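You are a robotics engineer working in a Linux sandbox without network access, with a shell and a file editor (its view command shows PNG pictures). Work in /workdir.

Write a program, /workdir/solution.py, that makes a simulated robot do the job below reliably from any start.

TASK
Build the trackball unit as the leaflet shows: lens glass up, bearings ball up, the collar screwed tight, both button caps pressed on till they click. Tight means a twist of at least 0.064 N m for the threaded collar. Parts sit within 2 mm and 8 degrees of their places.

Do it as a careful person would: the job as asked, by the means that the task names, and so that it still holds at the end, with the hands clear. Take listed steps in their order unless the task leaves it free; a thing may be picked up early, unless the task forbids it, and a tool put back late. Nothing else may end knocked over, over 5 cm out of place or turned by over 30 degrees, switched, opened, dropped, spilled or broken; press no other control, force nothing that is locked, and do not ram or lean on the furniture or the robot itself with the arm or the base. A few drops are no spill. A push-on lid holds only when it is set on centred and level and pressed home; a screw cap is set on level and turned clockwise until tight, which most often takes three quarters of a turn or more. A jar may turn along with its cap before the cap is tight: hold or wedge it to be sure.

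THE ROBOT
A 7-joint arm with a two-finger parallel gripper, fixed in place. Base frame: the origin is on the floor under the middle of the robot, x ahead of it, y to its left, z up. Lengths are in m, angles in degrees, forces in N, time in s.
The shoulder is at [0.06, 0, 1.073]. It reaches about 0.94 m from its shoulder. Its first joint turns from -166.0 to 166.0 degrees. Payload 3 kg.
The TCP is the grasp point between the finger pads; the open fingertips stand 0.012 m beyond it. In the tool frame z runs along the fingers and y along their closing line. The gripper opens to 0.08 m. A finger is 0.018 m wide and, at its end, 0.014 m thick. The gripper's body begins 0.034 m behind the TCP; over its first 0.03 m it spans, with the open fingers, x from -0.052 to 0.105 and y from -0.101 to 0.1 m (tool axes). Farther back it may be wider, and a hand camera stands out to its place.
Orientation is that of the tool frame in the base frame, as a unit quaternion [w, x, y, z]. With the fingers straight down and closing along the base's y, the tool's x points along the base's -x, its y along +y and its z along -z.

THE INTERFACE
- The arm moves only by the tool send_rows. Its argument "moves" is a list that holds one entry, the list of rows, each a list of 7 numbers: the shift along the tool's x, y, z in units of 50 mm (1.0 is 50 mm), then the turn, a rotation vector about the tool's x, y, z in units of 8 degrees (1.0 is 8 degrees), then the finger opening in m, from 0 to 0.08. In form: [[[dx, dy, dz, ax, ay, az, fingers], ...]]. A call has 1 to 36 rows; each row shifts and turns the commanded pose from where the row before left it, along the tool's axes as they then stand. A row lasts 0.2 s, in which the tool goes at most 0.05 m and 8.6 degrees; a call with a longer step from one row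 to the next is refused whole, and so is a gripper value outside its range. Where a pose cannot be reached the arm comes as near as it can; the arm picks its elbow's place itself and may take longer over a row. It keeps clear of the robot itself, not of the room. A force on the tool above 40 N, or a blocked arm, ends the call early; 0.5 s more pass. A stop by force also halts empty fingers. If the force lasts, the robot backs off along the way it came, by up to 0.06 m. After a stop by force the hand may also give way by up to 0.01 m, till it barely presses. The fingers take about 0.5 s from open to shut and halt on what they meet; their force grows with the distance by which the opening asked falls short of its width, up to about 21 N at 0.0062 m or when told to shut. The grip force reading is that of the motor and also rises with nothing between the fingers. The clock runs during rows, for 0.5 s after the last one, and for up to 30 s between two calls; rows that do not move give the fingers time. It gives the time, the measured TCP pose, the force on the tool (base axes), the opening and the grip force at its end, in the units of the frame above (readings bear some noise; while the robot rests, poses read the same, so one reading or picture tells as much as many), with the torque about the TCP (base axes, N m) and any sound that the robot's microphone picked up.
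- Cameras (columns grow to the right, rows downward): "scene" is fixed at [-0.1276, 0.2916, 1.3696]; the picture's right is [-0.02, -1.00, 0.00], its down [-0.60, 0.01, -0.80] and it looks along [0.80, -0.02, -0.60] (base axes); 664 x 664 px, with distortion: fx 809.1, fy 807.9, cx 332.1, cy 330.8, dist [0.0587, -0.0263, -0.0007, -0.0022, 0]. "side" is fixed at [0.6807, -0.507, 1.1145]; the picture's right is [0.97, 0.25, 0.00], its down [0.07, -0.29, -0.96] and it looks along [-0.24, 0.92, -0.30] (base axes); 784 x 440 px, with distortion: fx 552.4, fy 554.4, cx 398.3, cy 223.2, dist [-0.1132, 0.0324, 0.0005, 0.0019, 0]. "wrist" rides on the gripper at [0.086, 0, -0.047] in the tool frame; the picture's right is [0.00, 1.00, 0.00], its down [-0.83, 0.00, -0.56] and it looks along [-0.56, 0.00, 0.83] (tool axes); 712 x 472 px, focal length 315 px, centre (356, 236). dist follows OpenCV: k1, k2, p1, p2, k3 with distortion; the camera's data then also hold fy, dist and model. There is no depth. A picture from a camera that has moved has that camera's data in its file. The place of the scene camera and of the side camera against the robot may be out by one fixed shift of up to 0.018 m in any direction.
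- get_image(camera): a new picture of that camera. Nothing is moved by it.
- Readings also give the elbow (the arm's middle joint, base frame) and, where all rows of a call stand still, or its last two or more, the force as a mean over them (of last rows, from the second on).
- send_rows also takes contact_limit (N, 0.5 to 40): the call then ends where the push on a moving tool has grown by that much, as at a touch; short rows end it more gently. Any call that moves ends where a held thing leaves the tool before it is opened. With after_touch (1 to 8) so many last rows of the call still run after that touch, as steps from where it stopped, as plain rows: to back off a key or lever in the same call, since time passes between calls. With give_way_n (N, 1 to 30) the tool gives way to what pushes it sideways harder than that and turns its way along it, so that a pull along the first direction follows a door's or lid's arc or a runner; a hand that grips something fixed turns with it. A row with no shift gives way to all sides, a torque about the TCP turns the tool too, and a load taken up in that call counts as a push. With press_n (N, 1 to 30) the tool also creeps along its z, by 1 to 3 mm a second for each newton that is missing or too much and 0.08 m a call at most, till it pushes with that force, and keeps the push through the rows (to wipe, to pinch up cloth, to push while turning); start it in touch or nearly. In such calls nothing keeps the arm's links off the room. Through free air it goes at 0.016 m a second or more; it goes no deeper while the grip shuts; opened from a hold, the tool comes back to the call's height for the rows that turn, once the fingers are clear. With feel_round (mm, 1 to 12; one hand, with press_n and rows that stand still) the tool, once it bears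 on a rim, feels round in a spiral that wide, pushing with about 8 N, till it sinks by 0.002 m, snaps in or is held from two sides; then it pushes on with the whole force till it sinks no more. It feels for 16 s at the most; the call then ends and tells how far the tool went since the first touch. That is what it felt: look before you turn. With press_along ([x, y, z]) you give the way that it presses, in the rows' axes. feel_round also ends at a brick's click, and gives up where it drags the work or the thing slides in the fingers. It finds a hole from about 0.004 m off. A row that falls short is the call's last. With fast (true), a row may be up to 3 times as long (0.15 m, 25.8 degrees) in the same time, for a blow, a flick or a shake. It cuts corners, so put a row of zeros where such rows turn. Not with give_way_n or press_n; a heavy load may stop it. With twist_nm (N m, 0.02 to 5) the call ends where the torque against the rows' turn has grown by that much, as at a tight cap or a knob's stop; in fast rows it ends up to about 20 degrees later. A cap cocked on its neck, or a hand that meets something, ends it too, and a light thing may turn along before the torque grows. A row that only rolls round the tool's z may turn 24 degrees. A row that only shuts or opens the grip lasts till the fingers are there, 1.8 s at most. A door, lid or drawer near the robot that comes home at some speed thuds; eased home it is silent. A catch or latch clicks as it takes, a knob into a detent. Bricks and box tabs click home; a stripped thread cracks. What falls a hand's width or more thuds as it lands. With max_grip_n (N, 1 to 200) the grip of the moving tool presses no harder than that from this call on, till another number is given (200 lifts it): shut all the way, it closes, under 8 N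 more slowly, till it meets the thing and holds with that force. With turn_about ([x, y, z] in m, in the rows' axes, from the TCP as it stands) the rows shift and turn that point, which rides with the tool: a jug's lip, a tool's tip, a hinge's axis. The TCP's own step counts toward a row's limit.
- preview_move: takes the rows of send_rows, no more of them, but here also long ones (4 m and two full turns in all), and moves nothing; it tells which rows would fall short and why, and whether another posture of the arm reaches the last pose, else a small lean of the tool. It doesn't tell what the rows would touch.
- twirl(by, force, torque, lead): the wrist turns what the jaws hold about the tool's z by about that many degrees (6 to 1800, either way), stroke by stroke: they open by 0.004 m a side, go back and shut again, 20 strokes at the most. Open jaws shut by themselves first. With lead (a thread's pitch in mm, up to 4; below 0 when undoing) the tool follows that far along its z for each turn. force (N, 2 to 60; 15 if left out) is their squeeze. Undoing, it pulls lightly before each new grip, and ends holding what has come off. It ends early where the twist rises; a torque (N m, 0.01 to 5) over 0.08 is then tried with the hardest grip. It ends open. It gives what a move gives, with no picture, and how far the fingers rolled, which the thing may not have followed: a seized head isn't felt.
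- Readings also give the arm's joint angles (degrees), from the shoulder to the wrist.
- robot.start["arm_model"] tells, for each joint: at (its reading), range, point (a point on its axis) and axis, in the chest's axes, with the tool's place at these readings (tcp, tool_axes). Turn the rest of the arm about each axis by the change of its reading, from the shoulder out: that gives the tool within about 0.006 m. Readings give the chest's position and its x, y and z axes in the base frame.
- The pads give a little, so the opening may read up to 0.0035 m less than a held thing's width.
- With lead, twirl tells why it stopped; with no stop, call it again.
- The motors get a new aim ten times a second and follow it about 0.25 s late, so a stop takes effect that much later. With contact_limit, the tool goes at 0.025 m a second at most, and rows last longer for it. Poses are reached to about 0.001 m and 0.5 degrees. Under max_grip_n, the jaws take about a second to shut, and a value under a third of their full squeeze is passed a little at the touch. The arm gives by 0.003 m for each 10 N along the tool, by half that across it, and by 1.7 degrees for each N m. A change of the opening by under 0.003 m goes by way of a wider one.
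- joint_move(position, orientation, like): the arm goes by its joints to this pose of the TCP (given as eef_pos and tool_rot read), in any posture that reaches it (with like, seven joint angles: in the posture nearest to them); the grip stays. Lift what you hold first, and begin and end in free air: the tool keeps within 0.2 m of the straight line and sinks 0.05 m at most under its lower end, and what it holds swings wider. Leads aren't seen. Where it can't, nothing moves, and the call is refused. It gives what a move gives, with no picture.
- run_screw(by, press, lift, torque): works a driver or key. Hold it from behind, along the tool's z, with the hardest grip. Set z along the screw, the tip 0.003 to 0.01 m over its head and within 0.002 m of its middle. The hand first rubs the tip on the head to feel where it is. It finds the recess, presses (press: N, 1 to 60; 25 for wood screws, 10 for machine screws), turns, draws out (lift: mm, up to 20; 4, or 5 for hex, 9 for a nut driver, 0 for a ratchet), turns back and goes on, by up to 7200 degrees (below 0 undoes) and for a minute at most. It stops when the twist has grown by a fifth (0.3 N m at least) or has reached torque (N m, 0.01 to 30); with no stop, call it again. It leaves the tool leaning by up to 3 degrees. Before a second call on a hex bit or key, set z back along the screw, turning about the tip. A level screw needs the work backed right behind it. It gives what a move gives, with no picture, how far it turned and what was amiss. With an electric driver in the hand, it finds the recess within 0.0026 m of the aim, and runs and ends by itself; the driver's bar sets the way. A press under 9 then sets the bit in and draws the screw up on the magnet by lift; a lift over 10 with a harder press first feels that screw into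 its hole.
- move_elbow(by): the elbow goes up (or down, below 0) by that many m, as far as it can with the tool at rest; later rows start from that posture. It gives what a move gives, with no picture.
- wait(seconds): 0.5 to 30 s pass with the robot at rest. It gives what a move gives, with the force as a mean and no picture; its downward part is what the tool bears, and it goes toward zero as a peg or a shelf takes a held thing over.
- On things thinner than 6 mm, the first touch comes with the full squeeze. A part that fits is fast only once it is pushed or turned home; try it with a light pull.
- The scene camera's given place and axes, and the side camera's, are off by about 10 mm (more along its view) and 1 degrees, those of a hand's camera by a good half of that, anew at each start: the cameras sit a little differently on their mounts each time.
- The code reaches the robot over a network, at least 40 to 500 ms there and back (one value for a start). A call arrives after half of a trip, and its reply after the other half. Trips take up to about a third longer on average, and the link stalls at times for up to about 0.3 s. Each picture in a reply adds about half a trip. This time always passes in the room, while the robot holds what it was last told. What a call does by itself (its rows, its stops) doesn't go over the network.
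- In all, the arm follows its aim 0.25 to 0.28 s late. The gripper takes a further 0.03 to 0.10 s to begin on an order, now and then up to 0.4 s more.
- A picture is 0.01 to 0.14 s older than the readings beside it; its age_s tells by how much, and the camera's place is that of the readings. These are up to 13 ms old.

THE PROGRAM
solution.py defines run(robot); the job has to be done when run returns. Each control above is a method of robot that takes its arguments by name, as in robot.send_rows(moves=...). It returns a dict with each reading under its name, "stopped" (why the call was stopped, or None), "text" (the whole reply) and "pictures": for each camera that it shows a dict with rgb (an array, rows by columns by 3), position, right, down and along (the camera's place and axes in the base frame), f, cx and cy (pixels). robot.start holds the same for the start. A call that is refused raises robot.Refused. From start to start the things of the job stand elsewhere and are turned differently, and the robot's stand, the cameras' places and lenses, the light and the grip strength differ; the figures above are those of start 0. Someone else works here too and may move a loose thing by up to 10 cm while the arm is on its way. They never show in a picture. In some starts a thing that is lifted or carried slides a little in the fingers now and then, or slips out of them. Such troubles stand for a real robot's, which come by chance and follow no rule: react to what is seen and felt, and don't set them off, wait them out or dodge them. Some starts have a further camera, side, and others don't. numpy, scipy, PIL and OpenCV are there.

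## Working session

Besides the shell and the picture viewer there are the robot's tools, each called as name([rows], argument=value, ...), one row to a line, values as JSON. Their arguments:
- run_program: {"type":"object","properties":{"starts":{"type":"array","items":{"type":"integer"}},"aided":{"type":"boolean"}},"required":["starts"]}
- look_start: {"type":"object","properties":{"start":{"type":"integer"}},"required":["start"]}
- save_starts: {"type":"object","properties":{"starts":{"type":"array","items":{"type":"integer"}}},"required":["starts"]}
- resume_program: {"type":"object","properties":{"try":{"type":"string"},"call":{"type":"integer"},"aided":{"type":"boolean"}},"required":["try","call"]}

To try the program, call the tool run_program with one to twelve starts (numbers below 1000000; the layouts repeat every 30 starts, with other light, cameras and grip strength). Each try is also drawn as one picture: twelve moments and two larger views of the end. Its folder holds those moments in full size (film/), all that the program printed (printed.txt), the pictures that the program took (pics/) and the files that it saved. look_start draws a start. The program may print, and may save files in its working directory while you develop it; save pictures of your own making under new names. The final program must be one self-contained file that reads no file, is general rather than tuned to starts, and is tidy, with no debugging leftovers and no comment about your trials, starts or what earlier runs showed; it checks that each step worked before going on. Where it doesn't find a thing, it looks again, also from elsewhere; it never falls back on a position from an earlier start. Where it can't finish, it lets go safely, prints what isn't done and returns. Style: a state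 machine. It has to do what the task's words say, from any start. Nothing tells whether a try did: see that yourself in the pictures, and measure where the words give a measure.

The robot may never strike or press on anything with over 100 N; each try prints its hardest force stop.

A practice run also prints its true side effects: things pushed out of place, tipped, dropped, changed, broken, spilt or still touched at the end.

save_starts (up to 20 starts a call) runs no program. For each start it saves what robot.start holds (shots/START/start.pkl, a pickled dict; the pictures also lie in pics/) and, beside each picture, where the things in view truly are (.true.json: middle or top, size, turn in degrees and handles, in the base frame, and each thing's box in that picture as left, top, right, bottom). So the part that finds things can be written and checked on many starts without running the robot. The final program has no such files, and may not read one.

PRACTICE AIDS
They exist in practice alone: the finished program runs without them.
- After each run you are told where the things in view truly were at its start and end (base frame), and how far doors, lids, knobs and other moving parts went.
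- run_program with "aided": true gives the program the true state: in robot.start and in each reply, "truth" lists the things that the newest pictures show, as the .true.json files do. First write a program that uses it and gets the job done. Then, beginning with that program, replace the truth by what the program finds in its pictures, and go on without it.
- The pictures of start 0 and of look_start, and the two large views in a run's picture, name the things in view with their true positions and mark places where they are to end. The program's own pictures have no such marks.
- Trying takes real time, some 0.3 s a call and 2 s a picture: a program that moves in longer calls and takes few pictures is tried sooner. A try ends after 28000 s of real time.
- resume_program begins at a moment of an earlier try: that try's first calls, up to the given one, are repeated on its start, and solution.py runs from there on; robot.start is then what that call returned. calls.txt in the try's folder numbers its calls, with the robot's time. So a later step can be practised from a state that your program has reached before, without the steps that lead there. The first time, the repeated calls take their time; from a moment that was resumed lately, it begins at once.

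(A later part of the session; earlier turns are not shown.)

View /workdir/tmp/sheet1.png

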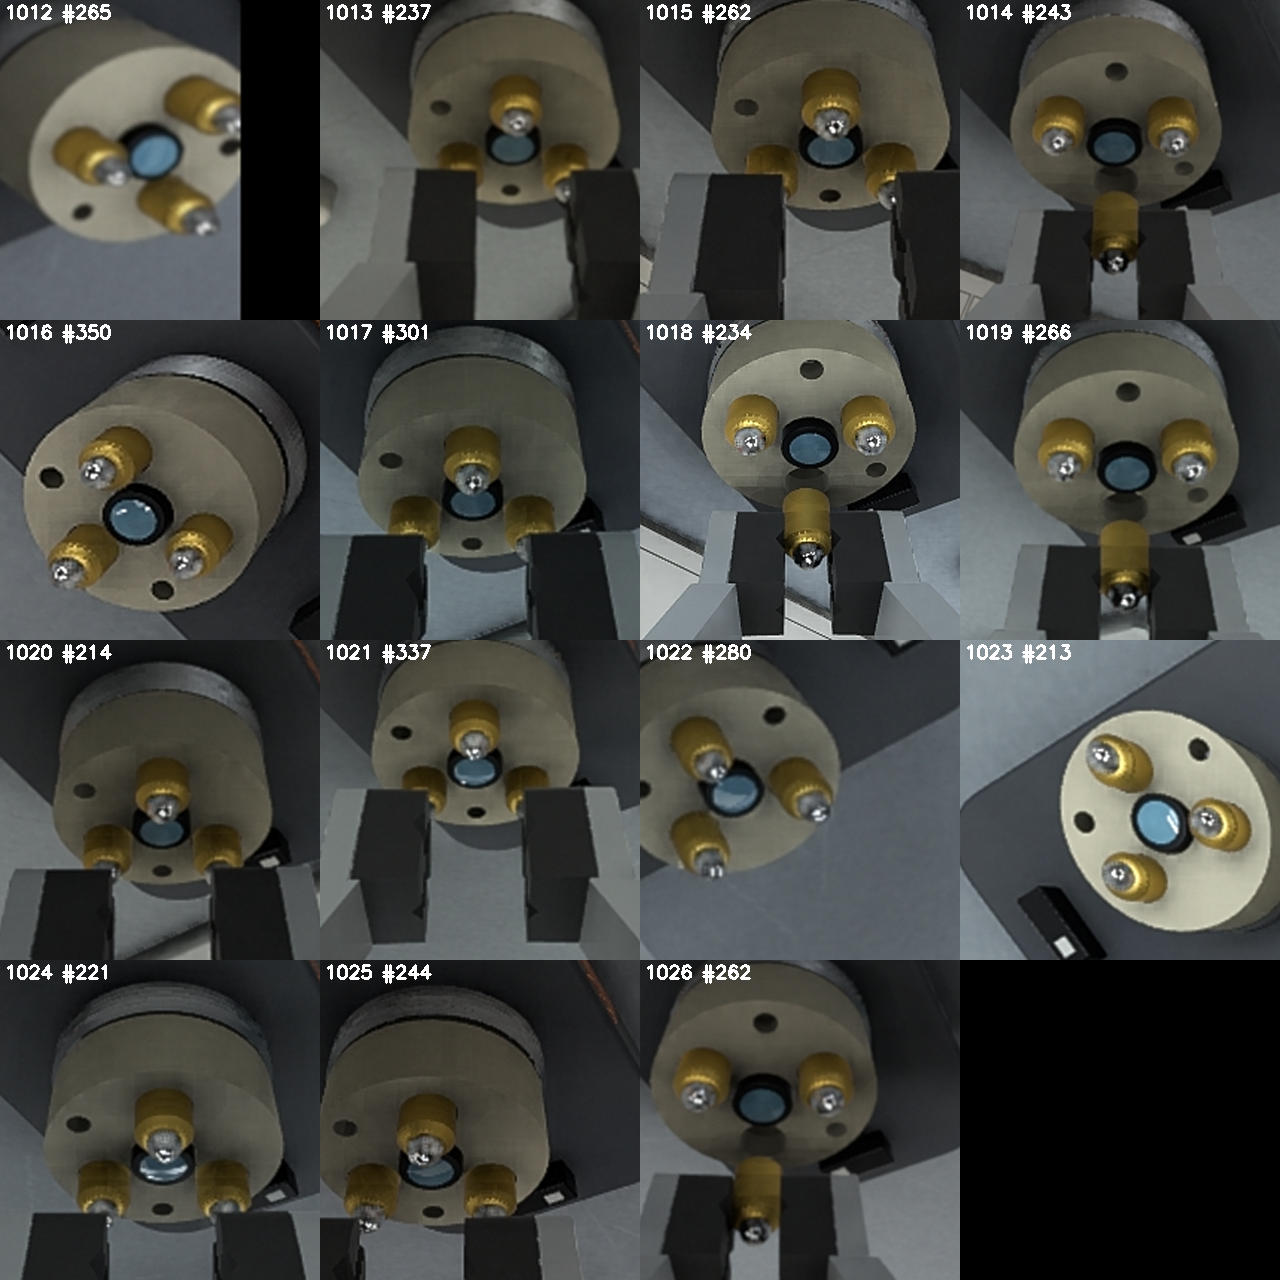

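run_program(starts=[1000,1001,1002,1003,1004,1005,1006,1007,1008,1009,1010,1011])

```text
start 1000: the program ran to its end; ended at 678 s after 350 calls; force stops 0; side effects: none; picture: runs/054_start1000/film.png
truly, at the start (base frame, m): weighted foot middle [0.466, 0.51, 0.757], turned -108.0 degrees; blue sensor board middle [0.362, 0.711, 0.755], turned -22.0 degrees; bearing carrier middle [0.457, 0.341, 0.747], turned 53.0 degrees; lens barrel middle [0.317, 0.522, 0.747], turned 101.0 degrees; ball bearing unit middle [0.436, 0.696, 0.752], turned 29.0 degrees; ball bearing unit middle [0.439, 0.4, 0.748], turned -97.0 degrees; ball bearing unit middle [0.262, 0.581, 0.748], turned -62.0 degrees; red ball middle [0.366, 0.443, 0.757], turned -142.0 degrees; threaded collar middle [0.619, 0.354, 0.766], turned -104.0 degrees; button cap middle [0.521, 0.377, 0.746], turned -46.0 degrees; button cap middle [0.563, 0.439, 0.746], turned 61.0 degrees; small parts tray middle [0.373, 0.663, 0.746], turned -42.0 degrees
truly, at the end (base frame, m): weighted foot middle [0.466, 0.51, 0.757], turned -108.0 degrees; blue sensor board middle [0.465, 0.509, 0.766], turned -107.0 degrees; bearing carrier middle [0.466, 0.509, 0.772], turned -107.0 degrees; lens barrel middle [0.466, 0.509, 0.775], turned 99.0 degrees; ball bearing unit middle [0.456, 0.5, 0.782], turned 50.0 degrees; ball bearing unit middle [0.478, 0.505, 0.782], turned -66.0 degrees; ball bearing unit middle [0.463, 0.522, 0.782], turned -61.0 degrees; red ball middle [0.466, 0.509, 0.802], turned -145.0 degrees; threaded collar middle [0.466, 0.51, 0.782], turned -107.0 degrees; button cap middle [0.48, 0.554, 0.763], turned -108.0 degrees; button cap middle [0.451, 0.465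, 0.763], turned 72.0 degrees; small parts tray middle [0.373, 0.663, 0.746], turned -42.0 degrees; leaflet middle [0.639, 0.681, 0.873], turned -45.0 degrees
The trackball unit is built.

start 1001: the program ran to its end; ended at 645 s after 326 calls; force stops 0; side effects: none; picture: runs/054_start1001/film.png
truly, at the start (base frame, m): weighted foot middle [0.518, 0.523, 0.757], turned -98.0 degrees; blue sensor board middle [0.353, 0.689, 0.755], turned -27.0 degrees; bearing carrier middle [0.693, 0.368, 0.747], turned 59.0 degrees; lens barrel middle [0.458, 0.633, 0.751], turned 122.0 degrees; ball bearing unit middle [0.482, 0.67, 0.748], turned -110.0 degrees; ball bearing unit middle [0.637, 0.404, 0.748], turned -73.0 degrees; ball bearing unit middle [0.258, 0.531, 0.748], turned -58.0 degrees; red ball middle [0.388, 0.469, 0.757], turned -112.0 degrees; threaded collar middle [0.655, 0.278, 0.766], turned -126.0 degrees; button cap middle [0.614, 0.148, 0.746], turned 56.0 degrees; button cap middle [0.384, 0.382, 0.746], turned -2.0 degrees; small parts tray middle [0.36, 0.641, 0.746], turned -47.0 degrees; leaflet middle [0.674, 0.646, 0.873], turned -45.0 degrees
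truly, at the end (base frame, m): weighted foot middle [0.518, 0.523, 0.757], turned -99.0 degrees; blue sensor board middle [0.518, 0.523, 0.766], turned -99.0 degrees; bearing carrier middle [0.517, 0.523, 0.772], turned -99.0 degrees; lens barrel middle [0.518, 0.523, 0.775], turned 125.0 degrees; ball bearing unit middle [0.531, 0.521, 0.782], turned 11.0 degrees; ball bearing unit middle [0.513, 0.535, 0.782], turned -91.0 degrees; ball bearing unit middle [0.509, 0.513, 0.782], turned -52.0 degrees; red ball middle [0.517, 0.523, 0.802], turned -109.0 degrees; threaded collar middle [0.518, 0.523, 0.782], turned -121.0 degrees; button cap middle [0.525, 0.569, 0.763], turned 81.0 degrees; button cap middle [0.511, 0.477, 0.763], turned 81.0 degrees; leaflet middle [0.674, 0.646, 0.873], turned -45.0 degrees; small parts tray middle [0.36, 0.641, 0.746], turned -47.0 degrees
The trackball unit is built.

start 1002: the program ran to its end; ended at 686 s after 340 calls; force stops 0; side effects: none; picture: runs/054_start1002/film.png
truly, at the start (base frame, m): weighted foot middle [0.638, 0.488, 0.757], turned 108.0 degrees; blue sensor board middle [0.408, 0.711, 0.755], turned -25.0 degrees; bearing carrier middle [0.768, 0.211, 0.747], turned -37.0 degrees; lens barrel middle [0.332, 0.506, 0.747], turned 104.0 degrees; ball bearing unit middle [0.458, 0.376, 0.748], turned -5.0 degrees; ball bearing unit middle [0.54, 0.456, 0.748], turned -131.0 degrees; ball bearing unit middle [0.47, 0.633, 0.752], turned 93.0 degrees; red ball middle [0.537, 0.315, 0.757], turned 164.0 degrees; threaded collar middle [0.691, 0.263, 0.766], turned 1.0 degrees; button cap middle [0.766, 0.387, 0.746], turned -15.0 degrees; button cap middle [0.56, 0.406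, 0.746], turned 6.0 degrees; small parts tray middle [0.416, 0.663, 0.746], turned -45.0 degrees
truly, at the end (base frame, m): weighted foot middle [0.628, 0.48, 0.757], turned 108.0 degrees; blue sensor board middle [0.628, 0.48, 0.766], turned 108.0 degrees; bearing carrier middle [0.627, 0.48, 0.772], turned 108.0 degrees; lens barrel middle [0.628, 0.48, 0.775], turned 101.0 degrees; ball bearing unit middle [0.615, 0.476, 0.782], turned -12.0 degrees; ball bearing unit middle [0.637, 0.471, 0.782], turned -143.0 degrees; ball bearing unit middle [0.63, 0.493, 0.782], turned 92.0 degrees; red ball middle [0.627, 0.48, 0.802], turned 161.0 degrees; threaded collar middle [0.628, 0.48, 0.782], turned -1.0 degrees; button cap middle [0.642, 0.436, 0.763], turned -72.0 degrees; button cap middle [0.613, 0.525, 0.763], turned -72.0 degrees; leaflet middle [0.745, 0.646, 0.873], turned -45.0 degrees; small parts tray middle [0.416, 0.663, 0.746], turned -45.0 degrees
The trackball unit is built.

start 1003: the program ran to its end; ended at 635 s after 330 calls; force stops 0; side effects: none; picture: runs/054_start1003/film.png
truly, at the start (base frame, m): weighted foot middle [0.335, 0.53, 0.757], turned -44.0 degrees; blue sensor board middle [0.444, 0.66, 0.755], turned -28.0 degrees; bearing carrier middle [0.526, 0.398, 0.747], turned -109.0 degrees; lens barrel middle [0.571, 0.535, 0.747], turned -22.0 degrees; ball bearing unit middle [0.494, 0.728, 0.748], turned 6.0 degrees; ball bearing unit middle [0.333, 0.653, 0.748], turned 57.0 degrees; ball bearing unit middle [0.547, 0.488, 0.748], turned 78.0 degrees; red ball middle [0.627, 0.408, 0.757], turned -100.0 degrees; threaded collar middle [0.742, 0.161, 0.766], turned -4.0 degrees; button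 cap middle [0.602, 0.554, 0.746], turned 48.0 degrees; button cap middle [0.726, 0.409, 0.746], turned -95.0 degrees
truly, at the end (base frame, m): weighted foot middle [0.335, 0.53, 0.757], turned -44.0 degrees; blue sensor board middle [0.335, 0.53, 0.766], turned -44.0 degrees; bearing carrier middle [0.335, 0.53, 0.772], turned -44.0 degrees; lens barrel middle [0.335, 0.53, 0.775], turned -22.0 degrees; ball bearing unit middle [0.338, 0.517, 0.782], turned -41.0 degrees; ball bearing unit middle [0.344, 0.539, 0.782], turned 133.0 degrees; ball bearing unit middle [0.322, 0.533, 0.782], turned 74.0 degrees; red ball middle [0.335, 0.53, 0.802], turned -99.0 degrees; threaded collar middle [0.335, 0.53, 0.782], turned -2.0 degrees; button cap middle [0.301, 0.563, 0.763], turned 136.0 degrees; button cap middle [0.369, 0.498, 0.763], turned -44.0 degrees; small parts tray middle [0.45, 0.612, 0.746], turned -48.0 degrees; leaflet middle [0.745, 0.646, 0.873], turned -45.0 degrees
The trackball unit is built.

start 1004: the program ran to its end; ended at 812 s after 407 calls; force stops 0; side effects: none; picture: runs/054_start1004/film.png
truly, at the start (base frame, m): weighted foot middle [0.842, -0.176, 0.757], turned 167.0 degrees; blue sensor board middle [0.842, 0.134, 0.755], turned -60.0 degrees; bearing carrier middle [0.7, -0.095, 0.747], turned 77.0 degrees; lens barrel middle [0.635, -0.113, 0.747], turned -149.0 degrees; ball bearing unit middle [0.669, -0.22, 0.748], turned -20.0 degrees; ball bearing unit middle [0.765, -0.059, 0.748], turned 64.0 degrees; ball bearing unit middle [0.876, -0.094, 0.748], turned 4.0 degrees; red ball middle [0.679, -0.005, 0.757], turned 12.0 degrees; threaded collar middle [0.725, -0.263, 0.766],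 turned 11.0 degrees; button cap middle [0.825, -0.329, 0.746], turned -110.0 degrees; button cap middle [0.828, -0.058, 0.746], turned -64.0 degrees; small parts tray middle [0.822, 0.089, 0.746], turned -80.0 degrees
truly, at the end (base frame, m): weighted foot middle [0.786, -0.163, 0.757], turned 147.0 degrees; blue sensor board middle [0.786, -0.163, 0.766], turned 146.0 degrees; bearing carrier middle [0.786, -0.163, 0.772], turned 146.0 degrees; lens barrel middle [0.786, -0.163, 0.775], turned -150.0 degrees; ball bearing unit middle [0.8, -0.164, 0.782], turned -13.0 degrees; ball bearing unit middle [0.779, -0.174, 0.782], turned 65.0 degrees; ball bearing unit middle [0.78, -0.151, 0.782], turned -45.0 degrees; red ball middle [0.786, -0.163, 0.802], turned 14.0 degrees; threaded collar middle [0.786, -0.163, 0.782], turned 21.0 degrees; button cap middle [0.825, -0.189, 0.763], turned -33.0 degrees; button cap middle [0.747, -0.138, 0.763], turned -33.0 degrees; leaflet middle [1.029, -0.129, 0.873], turned -90.0 degrees; small parts tray middle [0.822, 0.089, 0.746], turned -80.0 degrees
The trackball unit is built.

start 1005: the program ran to its end; ended at 691 s after 366 calls; force stops 0; side effects: none; picture: runs/054_start1005/film.png
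truly, at the start (base frame, m): weighted foot middle [0.575, 0.423, 0.757], turned 123.0 degrees; blue sensor board middle [0.455, 0.66, 0.755], turned -27.0 degrees; bearing carrier middle [0.6, 0.219, 0.747], turned 125.0 degrees; lens barrel middle [0.531, 0.288, 0.747], turned -12.0 degrees; ball bearing unit middle [0.644, 0.275, 0.748], turned 40.0 degrees; ball bearing unit middle [0.687, 0.433, 0.748], turned -75.0 degrees; ball bearing unit middle [0.538, 0.526, 0.745], turned -136.0 degrees; red ball middle [0.497, 0.356, 0.757], turned -174.0 degrees; threaded collar middle [0.736, 0.257, 0.766], turned -149.0 degrees; button cap middle [0.773, 0.193, 0.746], turned 85.0 degrees; button cap middle [0.701, 0.369, 0.746], turned 26.0 degrees
truly, at the end (base frame, m): weighted foot middle [0.575, 0.423, 0.757], turned 123.0 degrees; blue sensor board middle [0.575, 0.422, 0.766], turned 121.0 degrees; bearing carrier middle [0.575, 0.422, 0.772], turned 121.0 degrees; lens barrel middle [0.575, 0.422, 0.775], turned -12.0 degrees; ball bearing unit middle [0.564, 0.416, 0.782], turned 43.0 degrees; ball bearing unit middle [0.587, 0.416, 0.782], turned -105.0 degrees; ball bearing unit middle [0.575, 0.436, 0.782], turned -101.0 degrees; red ball middle [0.575, 0.423, 0.802], turned -171.0 degrees; threaded collar middle [0.575, 0.423, 0.782], turned -146.0 degrees; button cap middle [0.6, 0.383, 0.763], turned 123.0 degrees; button cap middle [0.549, 0.462, 0.763], turned -58.0 degrees; leaflet middle [0.792, 0.586, 0.873], turned -46.0 degrees; small parts tray middle [0.462, 0.612, 0.746], turned -47.0 degrees
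The trackball unit is built.

start 1006: the program ran to its end; ended at 637 s after 342 calls; force stops 0; side effects: none; picture: runs/054_start1006/film.png
truly, at the start (base frame, m): weighted foot middle [0.568, 0.519, 0.757], turned -148.0 degrees; blue sensor board middle [0.351, 0.723, 0.755], turned -22.0 degrees; bearing carrier middle [0.823, 0.421, 0.747], turned -90.0 degrees; lens barrel middle [0.302, 0.594, 0.747], turned -153.0 degrees; ball bearing unit middle [0.446, 0.469, 0.748], turned 123.0 degrees; ball bearing unit middle [0.548, 0.361, 0.748], turned -137.0 degrees; ball bearing unit middle [0.464, 0.588, 0.748], turned -173.0 degrees; red ball middle [0.323, 0.816, 0.757], turned -114.0 degrees; threaded collar middle [0.578, 0.313, 0.766], turned -125.0 degrees; button cap middle [0.714, 0.311, 0.746], turned -164.0 degrees; button cap middle [0.386, 0.452, 0.746], turned 62.0 degrees
truly, at the end (base frame, m): weighted foot middle [0.567, 0.519, 0.757], turned -147.0 degrees; blue sensor board middle [0.567, 0.52, 0.766], turned -147.0 degrees; bearing carrier middle [0.567, 0.519, 0.772], turned -148.0 degrees; lens barrel middle [0.567, 0.519, 0.775], turned -156.0 degrees; ball bearing unit middle [0.573, 0.531, 0.782], turned 124.0 degrees; ball bearing unit middle [0.574, 0.508, 0.782], turned -172.0 degrees; red ball middle [0.567, 0.519, 0.802], turned 154.0 degrees; threaded collar middle [0.567, 0.519, 0.782], turned -128.0 degrees; button cap middle [0.607, 0.544, 0.763], turned -148.0 degrees; button cap middle [0.527, 0.494, 0.763], turned 33.0 degrees; leaflet middle [0.647, 0.724, 0.873], turned -48.0 degrees; small parts tray middle [0.361, 0.675, 0.746], turned -42.0 degrees
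The trackball unit is built.

start 1007: the program ran to its end; ended at 597 s after 303 calls; force stops 0; side effects: none; picture: runs/054_start1007/film.png
truly, at the start (base frame, m): weighted foot middle [0.621, 0.404, 0.757], turned 151.0 degrees; blue sensor board middle [0.358, 0.58, 0.755], turned -24.0 degrees; bearing carrier middle [0.473, 0.346, 0.747], turned -30.0 degrees; lens barrel middle [0.342, 0.412, 0.747], turned 104.0 degrees; ball bearing unit middle [0.44, 0.438, 0.748], turned -116.0 degrees; ball bearing unit middle [0.531, 0.385, 0.748], turned 67.0 degrees; ball bearing unit middle [0.524, 0.526, 0.748], turned -87.0 degrees; red ball middle [0.324, 0.505, 0.761], turned -33.0 degrees; threaded collar middle [0.739, 0.207, 0.766], turned -137.0 degrees; button cap middle [0.801, 0.301, 0.746], turned -99.0 degrees; button cap middle [0.75, 0.362, 0.746], turned -109.0 degrees; small parts tray middle [0.367, 0.532, 0.746], turned -44.0 degrees
truly, at the end (base frame, m): weighted foot middle [0.62, 0.405, 0.757], turned 151.0 degrees; blue sensor board middle [0.621, 0.405, 0.766], turned 151.0 degrees; bearing carrier middle [0.621, 0.404, 0.772], turned 151.0 degrees; lens barrel middle [0.621, 0.404, 0.775], turned 92.0 degrees; ball bearing unit middle [0.614, 0.416, 0.782], turned -123.0 degrees; ball bearing unit middle [0.614, 0.393, 0.782], turned 70.0 degrees; ball bearing unit middle [0.634, 0.405, 0.782], turned -86.0 degrees; red ball middle [0.621, 0.405, 0.802], turned -32.0 degrees; threaded collar middle [0.62, 0.405, 0.782], turned -137.0 degrees; button cap middle [0.661, 0.382, 0.763], turned -30.0 degrees; button cap middle [0.579, 0.427, 0.763], turned 151.0 degrees; leaflet middle [0.745, 0.575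, 0.873], turned -45.0 degrees; small parts tray middle [0.367, 0.532, 0.746], turned -44.0 degrees
The trackball unit is built.

start 1008: the program ran to its end; ended at 769 s after 391 calls; force stops 0; side effects: none; picture: runs/054_start1008/film.png
truly, at the start (base frame, m): weighted foot middle [0.605, 0.473, 0.757], turned -110.0 degrees; blue sensor board middle [0.388, 0.699, 0.755], turned -25.0 degrees; bearing carrier middle [0.842, 0.372, 0.747], turned -13.0 degrees; lens barrel middle [0.594, 0.592, 0.747], turned 64.0 degrees; ball bearing unit middle [0.323, 0.514, 0.748], turned -110.0 degrees; ball bearing unit middle [0.37, 0.799, 0.748], turned 147.0 degrees; ball bearing unit middle [0.431, 0.461, 0.748], turned 44.0 degrees; red ball middle [0.285, 0.741, 0.757], turned 150.0 degrees; threaded collar middle [0.626, 0.312, 0.766], turned 137.0 degrees; button cap middle [0.51, 0.381, 0.746], turned 76.0 degrees; button cap middle [0.685, 0.267, 0.746], turned -155.0 degrees
truly, at the end (base frame, m): weighted foot middle [0.606, 0.473, 0.757], turned -111.0 degrees; blue sensor board middle [0.606, 0.473, 0.766], turned -110.0 degrees; bearing carrier middle [0.606, 0.473, 0.772], turned -110.0 degrees; lens barrel middle [0.606, 0.473, 0.775], turned 65.0 degrees; ball bearing unit middle [0.603, 0.486, 0.782], turned -113.0 degrees; ball bearing unit middle [0.595, 0.464, 0.782], turned 36.0 degrees; ball bearing unit middle [0.618, 0.468, 0.782], turned 39.0 degrees; red ball middle [0.605, 0.473, 0.802], turned 149.0 degrees; threaded collar middle [0.606, 0.473, 0.782], turned 146.0 degrees; button cap middle [0.623, 0.517, 0.763], turned 68.0 degrees; button cap middle [0.589, 0.429, 0.763], turned -111.0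 degrees; leaflet middle [0.71, 0.681, 0.873], turned -45.0 degrees; small parts tray middle [0.396, 0.651, 0.746], turned -45.0 degrees
The trackball unit is built.

start 1009: the program ran to its end; ended at 686 s after 338 calls; force stops 0; side effects: none; picture: runs/054_start1009/film.png
truly, at the start (base frame, m): weighted foot middle [0.599, 0.374, 0.757], turned 122.0 degrees; blue sensor board middle [0.294, 0.625, 0.755], turned -17.0 degrees; bearing carrier middle [0.545, 0.22, 0.747], turned 175.0 degrees; lens barrel middle [0.443, 0.502, 0.747], turned -29.0 degrees; ball bearing unit middle [0.392, 0.398, 0.748], turned -15.0 degrees; ball bearing unit middle [0.21, 0.653, 0.748], turned 166.0 degrees; ball bearing unit middle [0.31, 0.384, 0.748], turned 115.0 degrees; red ball middle [0.51, 0.491, 0.757], turned 175.0 degrees; threaded collar middle [0.682, 0.213, 0.766], turned 25.0 degrees; button cap middle [0.495, 0.358, 0.746], turned 74.0 degrees; button cap middle [0.444, 0.432, 0.746], turned 13.0 degrees
truly, at the end (base frame, m): weighted foot middle [0.598, 0.374, 0.757], turned 122.0 degrees; blue sensor board middle [0.599, 0.374, 0.766], turned 122.0 degrees; bearing carrier middle [0.598, 0.374, 0.772], turned 122.0 degrees; lens barrel middle [0.598, 0.374, 0.775], turned -27.0 degrees; ball bearing unit middle [0.587, 0.367, 0.782], turned -14.0 degrees; ball bearing unit middle [0.598, 0.388, 0.782], turned 168.0 degrees; ball bearing unit middle [0.61, 0.368, 0.782], turned 116.0 degrees; red ball middle [0.598, 0.374, 0.802], turned 177.0 degrees; threaded collar middle [0.598, 0.374, 0.782], turned 26.0 degrees; button cap middle [0.623, 0.334, 0.763], turned 122.0 degrees; button cap middle [0.574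, 0.414, 0.763], turned -58.0 degrees; leaflet middle [0.639, 0.611, 0.873], turned -45.0 degrees; small parts tray middle [0.31, 0.579, 0.746], turned -37.0 degrees
The trackball unit is built.

start 1010: the program ran to its end; ended at 689 s after 401 calls; force stops 1, the hardest at 40 N; side effects: none; picture: runs/054_start1010/film.png
truly, at the start (base frame, m): weighted foot middle [0.661, 0.334, 0.757], turned 130.0 degrees; blue sensor board middle [0.402, 0.526, 0.755], turned -26.0 degrees; bearing carrier middle [0.814, 0.236, 0.747], turned 111.0 degrees; lens barrel middle [0.489, 0.365, 0.747], turned 55.0 degrees; ball bearing unit middle [0.597, 0.289, 0.748], turned -66.0 degrees; ball bearing unit middle [0.632, 0.244, 0.748], turned -106.0 degrees; ball bearing unit middle [0.568, 0.181, 0.748], turned -99.0 degrees; red ball middle [0.514, 0.319, 0.757], turned -83.0 degrees; threaded collar middle [0.693, 0.19, 0.766], turned -102.0 degrees; button cap middle [0.734, 0.391, 0.746], turned -98.0 degrees; button cap middle [0.798, 0.101, 0.746], turned -77.0 degrees; small parts tray middle [0.41, 0.478, 0.746], turned -46.0 degrees; leaflet middle [0.713, 0.605, 0.873], turned -45.0 degrees
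truly, at the end (base frame, m): weighted foot middle [0.661, 0.334, 0.757], turned 130.0 degrees; blue sensor board middle [0.661, 0.334, 0.766], turned 130.0 degrees; bearing carrier middle [0.661, 0.334, 0.772], turned 130.0 degrees; lens barrel middle [0.661, 0.334, 0.775], turned 38.0 degrees; ball bearing unit middle [0.651, 0.325, 0.782], turned -41.0 degrees; ball bearing unit middle [0.673, 0.329, 0.782], turned -48.0 degrees; ball bearing unit middle [0.659, 0.347, 0.782], turned -131.0 degrees; red ball middle [0.661, 0.334, 0.802], turned -78.0 degrees; threaded collar middle [0.661, 0.334, 0.782], turned -97.0 degrees; button cap middle [0.691, 0.298, 0.763], turned -50.0 degrees; button cap middle [0.631, 0.37, 0.763], turned -50.0 degrees; leaflet middle [0.713, 0.605, 0.873], turned -45.0 degrees; small parts tray middle [0.41, 0.478, 0.746], turned -46.0 degrees
insert: stopped in row 28: the held thing left the tool; the commanded pose is now the measured one
The trackball unit is built.

start 1011: the program ran to its end; ended at 602 s after 343 calls; force stops 0; side effects: none; picture: runs/054_start1011/film.png
truly, at the start (base frame, m): weighted foot middle [0.543, 0.494, 0.757], turned 46.0 degrees; blue sensor board middle [0.406, 0.629, 0.755], turned -24.0 degrees; bearing carrier middle [0.542, 0.257, 0.747], turned 8.0 degrees; lens barrel middle [0.488, 0.415, 0.747], turned -25.0 degrees; ball bearing unit middle [0.321, 0.48, 0.748], turned -67.0 degrees; ball bearing unit middle [0.269, 0.691, 0.748], turned -47.0 degrees; ball bearing unit middle [0.31, 0.523, 0.748], turned 61.0 degrees; red ball middle [0.378, 0.418, 0.757], turned 36.0 degrees; threaded collar middle [0.445, 0.374, 0.766], turned -159.0 degrees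; button cap middle [0.763, 0.174, 0.746], turned -126.0 degrees; button cap middle [0.638, 0.39, 0.746], turned -80.0 degrees
truly, at the end (base frame, m): weighted foot middle [0.543, 0.494, 0.757], turned 46.0 degrees; blue sensor board middle [0.543, 0.494, 0.766], turned 46.0 degrees; bearing carrier middle [0.543, 0.495, 0.772], turned 46.0 degrees; lens barrel middle [0.542, 0.494, 0.775], turned -18.0 degrees; ball bearing unit middle [0.533, 0.504, 0.782], turned -76.0 degrees; ball bearing unit middle [0.555, 0.498, 0.782], turned -53.0 degrees; ball bearing unit middle [0.539, 0.482, 0.782], turned 57.0 degrees; red ball middle [0.543, 0.495, 0.801], turned -27.0 degrees; threaded collar middle [0.543, 0.494, 0.782], turned -163.0 degrees; button cap middle [0.51, 0.461, 0.763], turned -134.0 degrees; button cap middle [0.576, 0.528, 0.763], turned -134.0 degrees; small parts tray middle [0.416, 0.582, 0.746], turned -44.0 degrees; leaflet middle [0.652, 0.652, 0.873], turned -44.0 degrees
The trackball unit is built.
```

```bash
cd /workdir; grep -v 'send_rows$\|get_image$' runs/054_start1010/calls.txt; ls runs/054_start1010/pics | grep wrist.png | cut -c1-3 | tr '\n' ' '; ls runs/054_start1010/film; python3 tmp/sheet.py tmp/sheet2.png 1000:.466,.51 1001:.518,.523 1002:.628,.48 1003:.335,.53 1004:.786,-.163 1005:.575,.423 1006:.567,.519 1007:.62,.405 1008:.606,.473 1009:.598,.374 1010:.661,.334 1011:.543,.494
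```

```text
000 003 006 008 011 013 016 018 021 024 026 029 031 034 038 044 054 057 059 062 066 071 080 096 098 101 106 113 123 125 127 132 139 157 159 162 166 173 194 196 199 203 210 247 256 258 262 266 273 298 300 302 307 312 325 327 329 332 339 395 397 400 404 410 417 420 422 426 432 442 00_0s.png
01_29s.png
02_80s.png
03_114s.png
04_151s.png
05_192s.png
06_240s.png
07_301s.png
08_373s.png
09_468s.png
10_583s.png
11_689s.png
```

View /workdir/tmp/sheet2.png

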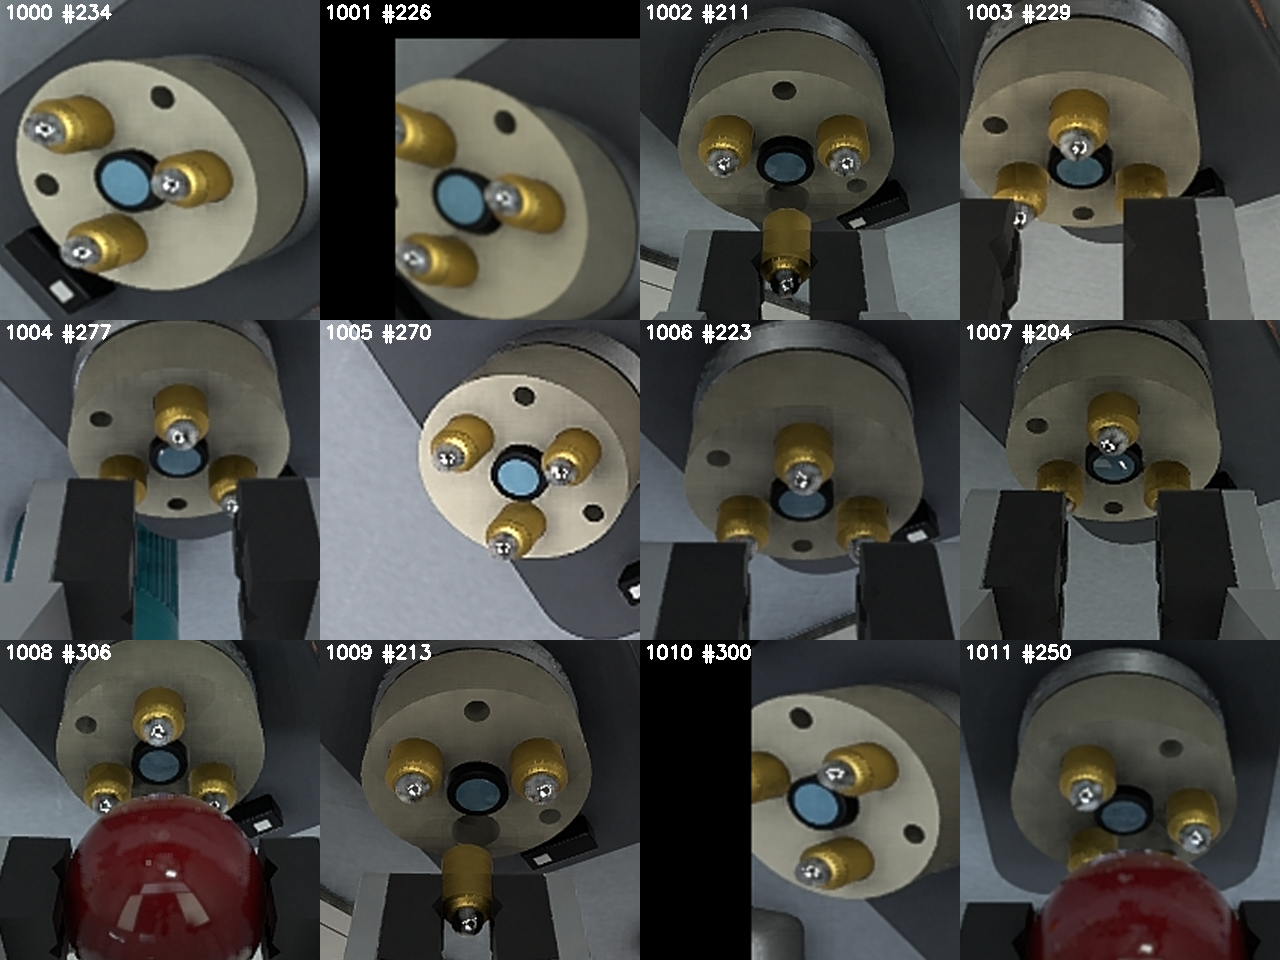

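View /workdir/runs/054_start1010/film.png

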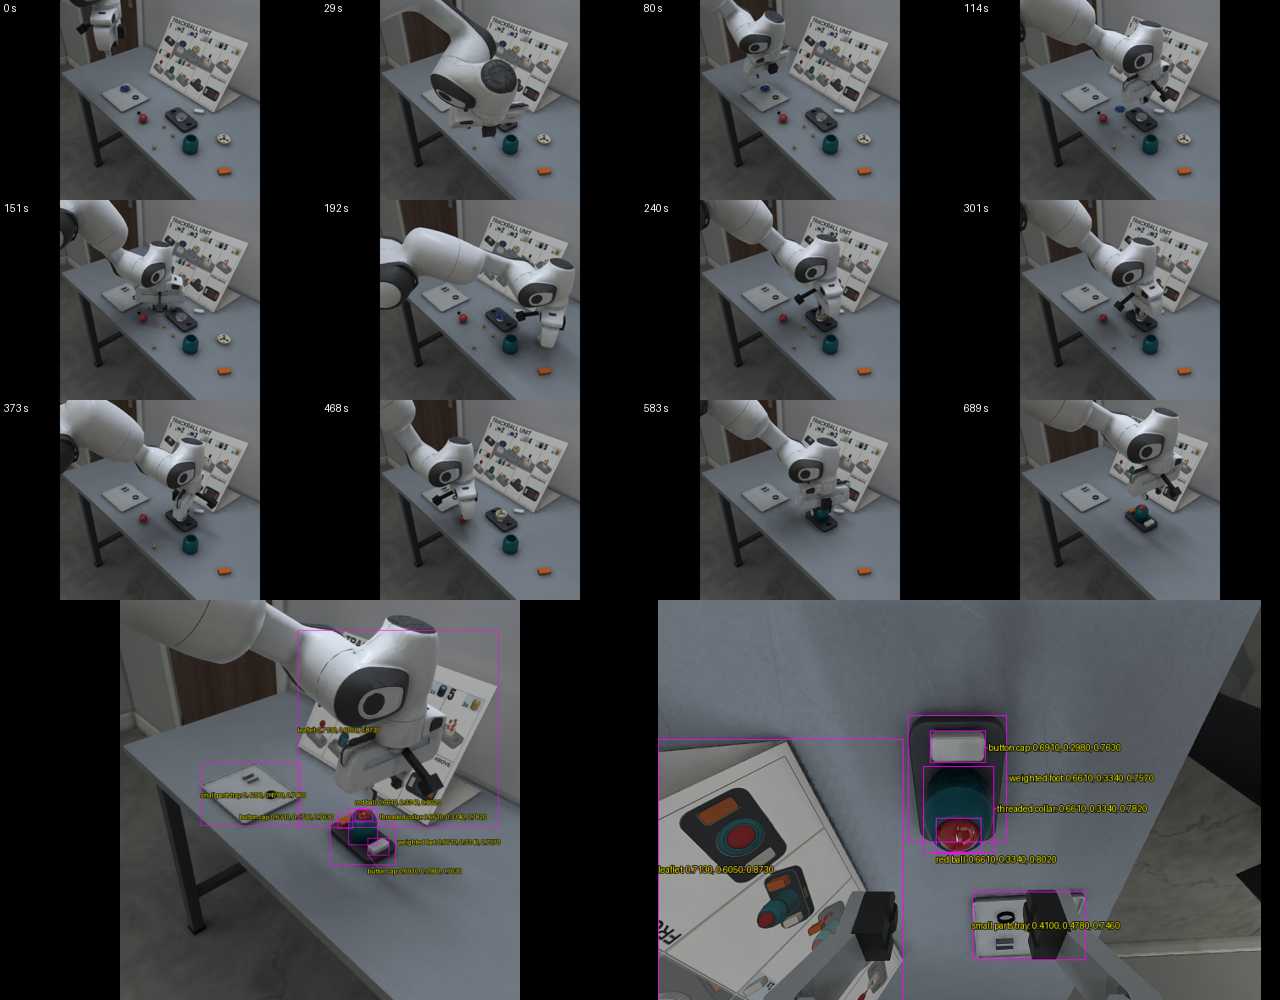

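```bash
cd /workdir; cmp solution.py tmp/final_e32.py && python3 mk.py; sed -n '36,100p' runs/054_start1010/calls.txt | tr '\n' ';'
```

```text
113213
36 96.1 s send_rows;37 97.8 s send_rows;38 99.3 s send_rows;39 105.5 s send_rows;40 106.3 s send_rows;41 107.3 s send_rows;42 109.8 s send_rows;43 109.8 s get_image;44 114.1 s send_rows;45 114.1 s get_image;46 118.4 s send_rows;47 118.4 s get_image;48 124.3 s send_rows;49 124.3 s get_image;50 132.2 s send_rows;51 133.6 s send_rows;52 133.6 s get_image;53 137.0 s send_rows;54 142.6 s send_rows;55 145.5 s send_rows;56 145.6 s get_image;57 146.4 s send_rows;58 148.0 s send_rows;59 149.2 s send_rows;60 150.6 s send_rows;61 151.6 s send_rows;62 155.4 s send_rows;63 157.2 s send_rows;64 157.2 s get_image;65 158.5 s send_rows;66 160.0 s send_rows;67 161.4 s send_rows;68 162.7 s send_rows;69 164.1 s send_rows;70 165.5 s send_rows;71 166.8 s send_rows;72 168.2 s send_rows;73 169.6 s send_rows;74 171.0 s send_rows;75 171.7 s send_rows;76 173.0 s send_rows;77 174.4 s send_rows;78 174.5 s get_image;79 177.5 s send_rows;80 177.6 s get_image;81 181.8 s send_rows;82 182.0 s get_image;83 184.3 s send_rows;84 189.5 s send_rows;85 191.9 s send_rows;86 192.0 s get_image;87 192.8 s send_rows;88 195.0 s send_rows;89 196.2 s send_rows;90 200.6 s send_rows;91 202.4 s send_rows;92 202.7 s get_image;93 204.2 s send_rows;94 205.5 s send_rows;95 206.9 s send_rows;96 208.3 s send_rows;97 209.7 s send_rows;98 210.8 s send_rows;99 212.2 s send_rows;100 213.8 s send_rows;
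```

run_program(starts=[1010], aided=true)

```text
start 1010: the program ran to its end; ended at 655 s after 375 calls; force stops 0; side effects: none; picture: runs/055_start1010/film.png
truly, at the start (base frame, m): weighted foot middle [0.661, 0.334, 0.757], turned 130.0 degrees; blue sensor board middle [0.402, 0.526, 0.755], turned -26.0 degrees; bearing carrier middle [0.814, 0.236, 0.747], turned 111.0 degrees; lens barrel middle [0.489, 0.365, 0.747], turned 55.0 degrees; ball bearing unit middle [0.597, 0.289, 0.748], turned -66.0 degrees; ball bearing unit middle [0.632, 0.244, 0.748], turned -106.0 degrees; ball bearing unit middle [0.568, 0.181, 0.748], turned -99.0 degrees; red ball middle [0.514, 0.319, 0.757], turned -83.0 degrees; threaded collar middle [0.693, 0.19, 0.766], turned -102.0 degrees; button cap middle [0.734, 0.391, 0.746], turned -98.0 degrees; button cap middle [0.798, 0.101, 0.746], turned -77.0 degrees; small parts tray middle [0.41, 0.478, 0.746], turned -46.0 degrees; leaflet middle [0.713, 0.605, 0.873], turned -45.0 degrees
truly, at the end (base frame, m): weighted foot middle [0.661, 0.334, 0.757], turned 130.0 degrees; blue sensor board middle [0.661, 0.334, 0.766], turned 129.0 degrees; bearing carrier middle [0.661, 0.334, 0.772], turned 129.0 degrees; lens barrel middle [0.661, 0.334, 0.775], turned 64.0 degrees; ball bearing unit middle [0.651, 0.325, 0.782], turned -45.0 degrees; ball bearing unit middle [0.673, 0.329, 0.782], turned -50.0 degrees; ball bearing unit middle [0.659, 0.347, 0.782], turned -131.0 degrees; red ball middle [0.661, 0.334, 0.802], turned -78.0 degrees; threaded collar middle [0.661, 0.334, 0.782], turned -97.0 degrees; button cap middle [0.691, 0.298, 0.763], turned -50.0 degrees; button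 cap middle [0.631, 0.37, 0.763], turned -50.0 degrees; leaflet middle [0.713, 0.605, 0.873], turned -45.0 degrees; small parts tray middle [0.41, 0.478, 0.746], turned -46.0 degrees
The trackball unit is built.
```

```bash
cd /workdir; cat > solution.py <<'E'
def run(robot):
    print(robot.start["text"])
E
sed -n '296,401p' runs/054_start1010/calls.txt | awk '{printf "%s:%.1f%s ", $1, $2-p, ($4=="get_image"?"P":""); p=$2}'
```

```text
296:507.9 297:3.6 298:1.2 299:4.4 300:2.6 301:0.1P 302:1.3 303:1.4 304:1.4 305:1.3 306:1.4 307:1.4 308:2.2 309:1.0 310:2.6 311:1.1 312:1.4 313:1.4 314:1.4 315:5.6 316:0.9 317:3.5 318:1.2 319:1.4 320:1.3 321:1.4 322:1.4 323:1.4 324:1.2 325:5.6 326:0.9 327:3.4 328:1.2 329:1.4 330:1.3 331:1.4 332:1.4 333:1.4 334:1.1 335:5.7 336:1.0 337:3.3 338:1.2 339:1.4 340:1.4 341:1.1 342:4.0 343:0.8 344:0.8 345:0.8 346:0.7 347:0.8 348:0.8 349:0.7 350:0.8 351:0.8 352:0.8 353:1.3 354:2.0 355:0.1P 356:3.5 357:0.1P 358:4.2 359:0.1P 360:1.1 361:6.6 362:2.6 363:0.0P 364:0.9 365:1.9 366:1.2 367:6.5 368:2.0 369:0.0P 370:1.3 371:1.4 372:1.6 373:1.7 374:1.4 375:1.6 376:0.1P 377:3.1 378:0.0P 379:4.3 380:0.0P 381:1.2 382:2.4 383:2.5 384:0.1P 385:0.9 386:1.7 387:1.2 388:3.9 389:1.9 390:0.1P 391:1.3 392:1.4 393:1.4 394:1.4 395:1.3 396:1.8 397:1.7 398:1.7 399:1.6 400:0.0P 401:4.1 
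```

resume_program(try="054_start1010", call=61)

```text
start 1010: the program ran to its end; ended at 152 s after 0 calls; force stops 1, the hardest at 40 N; side effects: tb board is still touched; picture: runs/056_start1010/film.png
truly, at the start (base frame, m): weighted foot middle [0.661, 0.334, 0.757], turned 130.0 degrees; blue sensor board middle [0.402, 0.526, 0.755], turned -26.0 degrees; bearing carrier middle [0.814, 0.236, 0.747], turned 111.0 degrees; lens barrel middle [0.489, 0.365, 0.747], turned 55.0 degrees; ball bearing unit middle [0.597, 0.289, 0.748], turned -66.0 degrees; ball bearing unit middle [0.632, 0.244, 0.748], turned -106.0 degrees; ball bearing unit middle [0.568, 0.181, 0.748], turned -99.0 degrees; red ball middle [0.514, 0.319, 0.757], turned -83.0 degrees; threaded collar middle [0.693, 0.19, 0.766], turned -102.0 degrees; button cap middle [0.734, 0.391, 0.746], turned -98.0 degrees; button cap middle [0.798, 0.101, 0.746], turned -77.0 degrees; small parts tray middle [0.41, 0.478, 0.746], turned -46.0 degrees; leaflet middle [0.713, 0.605, 0.873], turned -45.0 degrees
truly, at the end (base frame, m): weighted foot middle [0.661, 0.334, 0.757], turned 130.0 degrees; blue sensor board middle [0.573, 0.4, 0.742], turned -166.0 degrees; bearing carrier middle [0.814, 0.236, 0.747], turned 111.0 degrees; lens barrel middle [0.489, 0.365, 0.747], turned 55.0 degrees; ball bearing unit middle [0.597, 0.289, 0.748], turned -66.0 degrees; ball bearing unit middle [0.632, 0.244, 0.748], turned -106.0 degrees; ball bearing unit middle [0.568, 0.181, 0.748], turned -99.0 degrees; red ball middle [0.514, 0.319, 0.757], turned -83.0 degrees; threaded collar middle [0.693, 0.19, 0.766], turned -102.0 degrees; button cap middle [0.734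, 0.391, 0.746], turned -98.0 degrees; button cap middle [0.798, 0.101, 0.746], turned -77.0 degrees; small parts tray middle [0.41, 0.478, 0.746], turned -46.0 degrees; leaflet middle [0.713, 0.605, 0.873], turned -45.0 degrees
time_s: 151.6
eef_pos: [0.5731, 0.3997, 0.7524]
tool_rot: [0.0, 0.721, -0.693, 0.0]
wrist_force: [0.9, 0.8, 0.0]
mean force: [0.3, 0.15, 1.03]
wrist_torque: [0.02, -0.01, -0.02]
grip_width: 0.0431
finger_force: 13.0
joint angles: [17.0, 48.7, 22.0, 100.2, -28.1, 36.7, -37.2]
elbow: [0.3263, 0.1147, 1.2245]
joints allow a turn about the tool's z of: [200.0, -190.0]
chest position: [-0.0001, -0.0001, 1.0729]
chest axes: [[1.0, 0.0, 0.0], [0.0, 1.0, 0.0], [0.0, 0.0, 1.0]]
stops so far: 1, the hardest at 40 N
```

resume_program(try="054_start1010", call=59)

```text
start 1010: the program ran to its end; ended at 149 s after 0 calls; force stops 0; side effects: none; picture: runs/057_start1010/film.png
truly, at the start (base frame, m): weighted foot middle [0.661, 0.334, 0.757], turned 130.0 degrees; blue sensor board middle [0.402, 0.526, 0.755], turned -26.0 degrees; bearing carrier middle [0.814, 0.236, 0.747], turned 111.0 degrees; lens barrel middle [0.489, 0.365, 0.747], turned 55.0 degrees; ball bearing unit middle [0.597, 0.289, 0.748], turned -66.0 degrees; ball bearing unit middle [0.632, 0.244, 0.748], turned -106.0 degrees; ball bearing unit middle [0.568, 0.181, 0.748], turned -99.0 degrees; red ball middle [0.514, 0.319, 0.757], turned -83.0 degrees; threaded collar middle [0.693, 0.19, 0.766], turned -102.0 degrees; button cap middle [0.734, 0.391, 0.746], turned -98.0 degrees; button cap middle [0.798, 0.101, 0.746], turned -77.0 degrees; small parts tray middle [0.41, 0.478, 0.746], turned -46.0 degrees; leaflet middle [0.713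, 0.605, 0.873], turned -45.0 degrees
truly, at the end (base frame, m): weighted foot middle [0.661, 0.334, 0.757], turned 130.0 degrees; blue sensor board middle [0.573, 0.4, 0.742], turned -163.0 degrees; bearing carrier middle [0.814, 0.236, 0.747], turned 111.0 degrees; lens barrel middle [0.489, 0.365, 0.747], turned 55.0 degrees; ball bearing unit middle [0.597, 0.289, 0.748], turned -66.0 degrees; ball bearing unit middle [0.632, 0.244, 0.748], turned -106.0 degrees; ball bearing unit middle [0.568, 0.181, 0.748], turned -99.0 degrees; red ball middle [0.514, 0.319, 0.757], turned -83.0 degrees; threaded collar middle [0.693, 0.19, 0.766], turned -102.0 degrees; button cap middle [0.734, 0.391, 0.746], turned -98.0 degrees; button cap middle [0.798, 0.101, 0.746], turned -77.0 degrees; small parts tray middle [0.41, 0.478, 0.746], turned -46.0 degrees; leaflet middle [0.713, 0.605, 0.873], turned -45.0 degrees
time_s: 149.2
eef_pos: [0.5738, 0.4002, 0.7524]
tool_rot: [0.0, 0.721, -0.693, 0.0]
wrist_force: [0.9, 0.3, 2.7]
mean force: [0.2, -0.34, 3.09]
wrist_torque: [0.04, -0.08, -0.04]
grip_width: 0.0555
finger_force: 0.1
joint angles: [17.1, 48.9, 22.0, 99.9, -28.1, 36.8, -37.2]
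elbow: [0.3273, 0.1147, 1.2235]
joints allow a turn about the tool's z of: [200.0, -190.0]
chest position: [-0.0002, -0.0001, 1.0729]
chest axes: [[1.0, 0.0, 0.0001], [0.0, 1.0, 0.0], [-0.0001, 0.0, 1.0]]
```

resume_program(try="054_start1010", call=60)

```text
start 1010: the program ran to its end; ended at 151 s after 0 calls; force stops 1, the hardest at 40 N; side effects: tb board is still touched; picture: runs/058_start1010/film.png
truly, at the start (base frame, m): weighted foot middle [0.661, 0.334, 0.757], turned 130.0 degrees; blue sensor board middle [0.402, 0.526, 0.755], turned -26.0 degrees; bearing carrier middle [0.814, 0.236, 0.747], turned 111.0 degrees; lens barrel middle [0.489, 0.365, 0.747], turned 55.0 degrees; ball bearing unit middle [0.597, 0.289, 0.748], turned -66.0 degrees; ball bearing unit middle [0.632, 0.244, 0.748], turned -106.0 degrees; ball bearing unit middle [0.568, 0.181, 0.748], turned -99.0 degrees; red ball middle [0.514, 0.319, 0.757], turned -83.0 degrees; threaded collar middle [0.693, 0.19, 0.766], turned -102.0 degrees; button cap middle [0.734, 0.391, 0.746], turned -98.0 degrees; button cap middle [0.798, 0.101, 0.746], turned -77.0 degrees; small parts tray middle [0.41, 0.478, 0.746], turned -46.0 degrees; leaflet middle [0.713, 0.605, 0.873], turned -45.0 degrees
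truly, at the end (base frame, m): weighted foot middle [0.661, 0.334, 0.757], turned 130.0 degrees; blue sensor board middle [0.573, 0.4, 0.742], turned -166.0 degrees; bearing carrier middle [0.814, 0.236, 0.747], turned 111.0 degrees; lens barrel middle [0.489, 0.365, 0.747], turned 55.0 degrees; ball bearing unit middle [0.597, 0.289, 0.748], turned -66.0 degrees; ball bearing unit middle [0.632, 0.244, 0.748], turned -106.0 degrees; ball bearing unit middle [0.568, 0.181, 0.748], turned -99.0 degrees; red ball middle [0.514, 0.319, 0.757], turned -83.0 degrees; threaded collar middle [0.693, 0.19, 0.766], turned -102.0 degrees; button cap middle [0.734, 0.391, 0.746], turned -98.0 degrees; button cap middle [0.798, 0.101, 0.746], turned -77.0 degrees; small parts tray middle [0.41, 0.478, 0.746], turned -46.0 degrees; leaflet middle [0.713, 0.605, 0.873], turned -45.0 degrees
time_s: 150.6
eef_pos: [0.5732, 0.3997, 0.7524]
tool_rot: [0.0, 0.721, -0.693, 0.0]
wrist_force: [2.0, 0.7, 1.5]
mean force: [-0.41, -0.79, 4.09]
wrist_torque: [0.01, -0.08, -0.02]
grip_width: 0.0438
finger_force: 1.0
joint angles: [17.0, 48.8, 22.0, 100.1, -28.1, 36.7, -37.2]
elbow: [0.3263, 0.1147, 1.2245]
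joints allow a turn about the tool's z of: [200.0, -190.0]
chest position: [-0.0001, -0.0001, 1.0729]
chest axes: [[1.0, 0.0, 0.0], [0.0, 1.0, 0.0], [0.0, 0.0, 1.0]]
stops so far: 1, the hardest at 40 N
stopped in row 1: the force on the tool passed its limit at 40 N (the readings are from after the stop); the commanded pose is now the measured one
```

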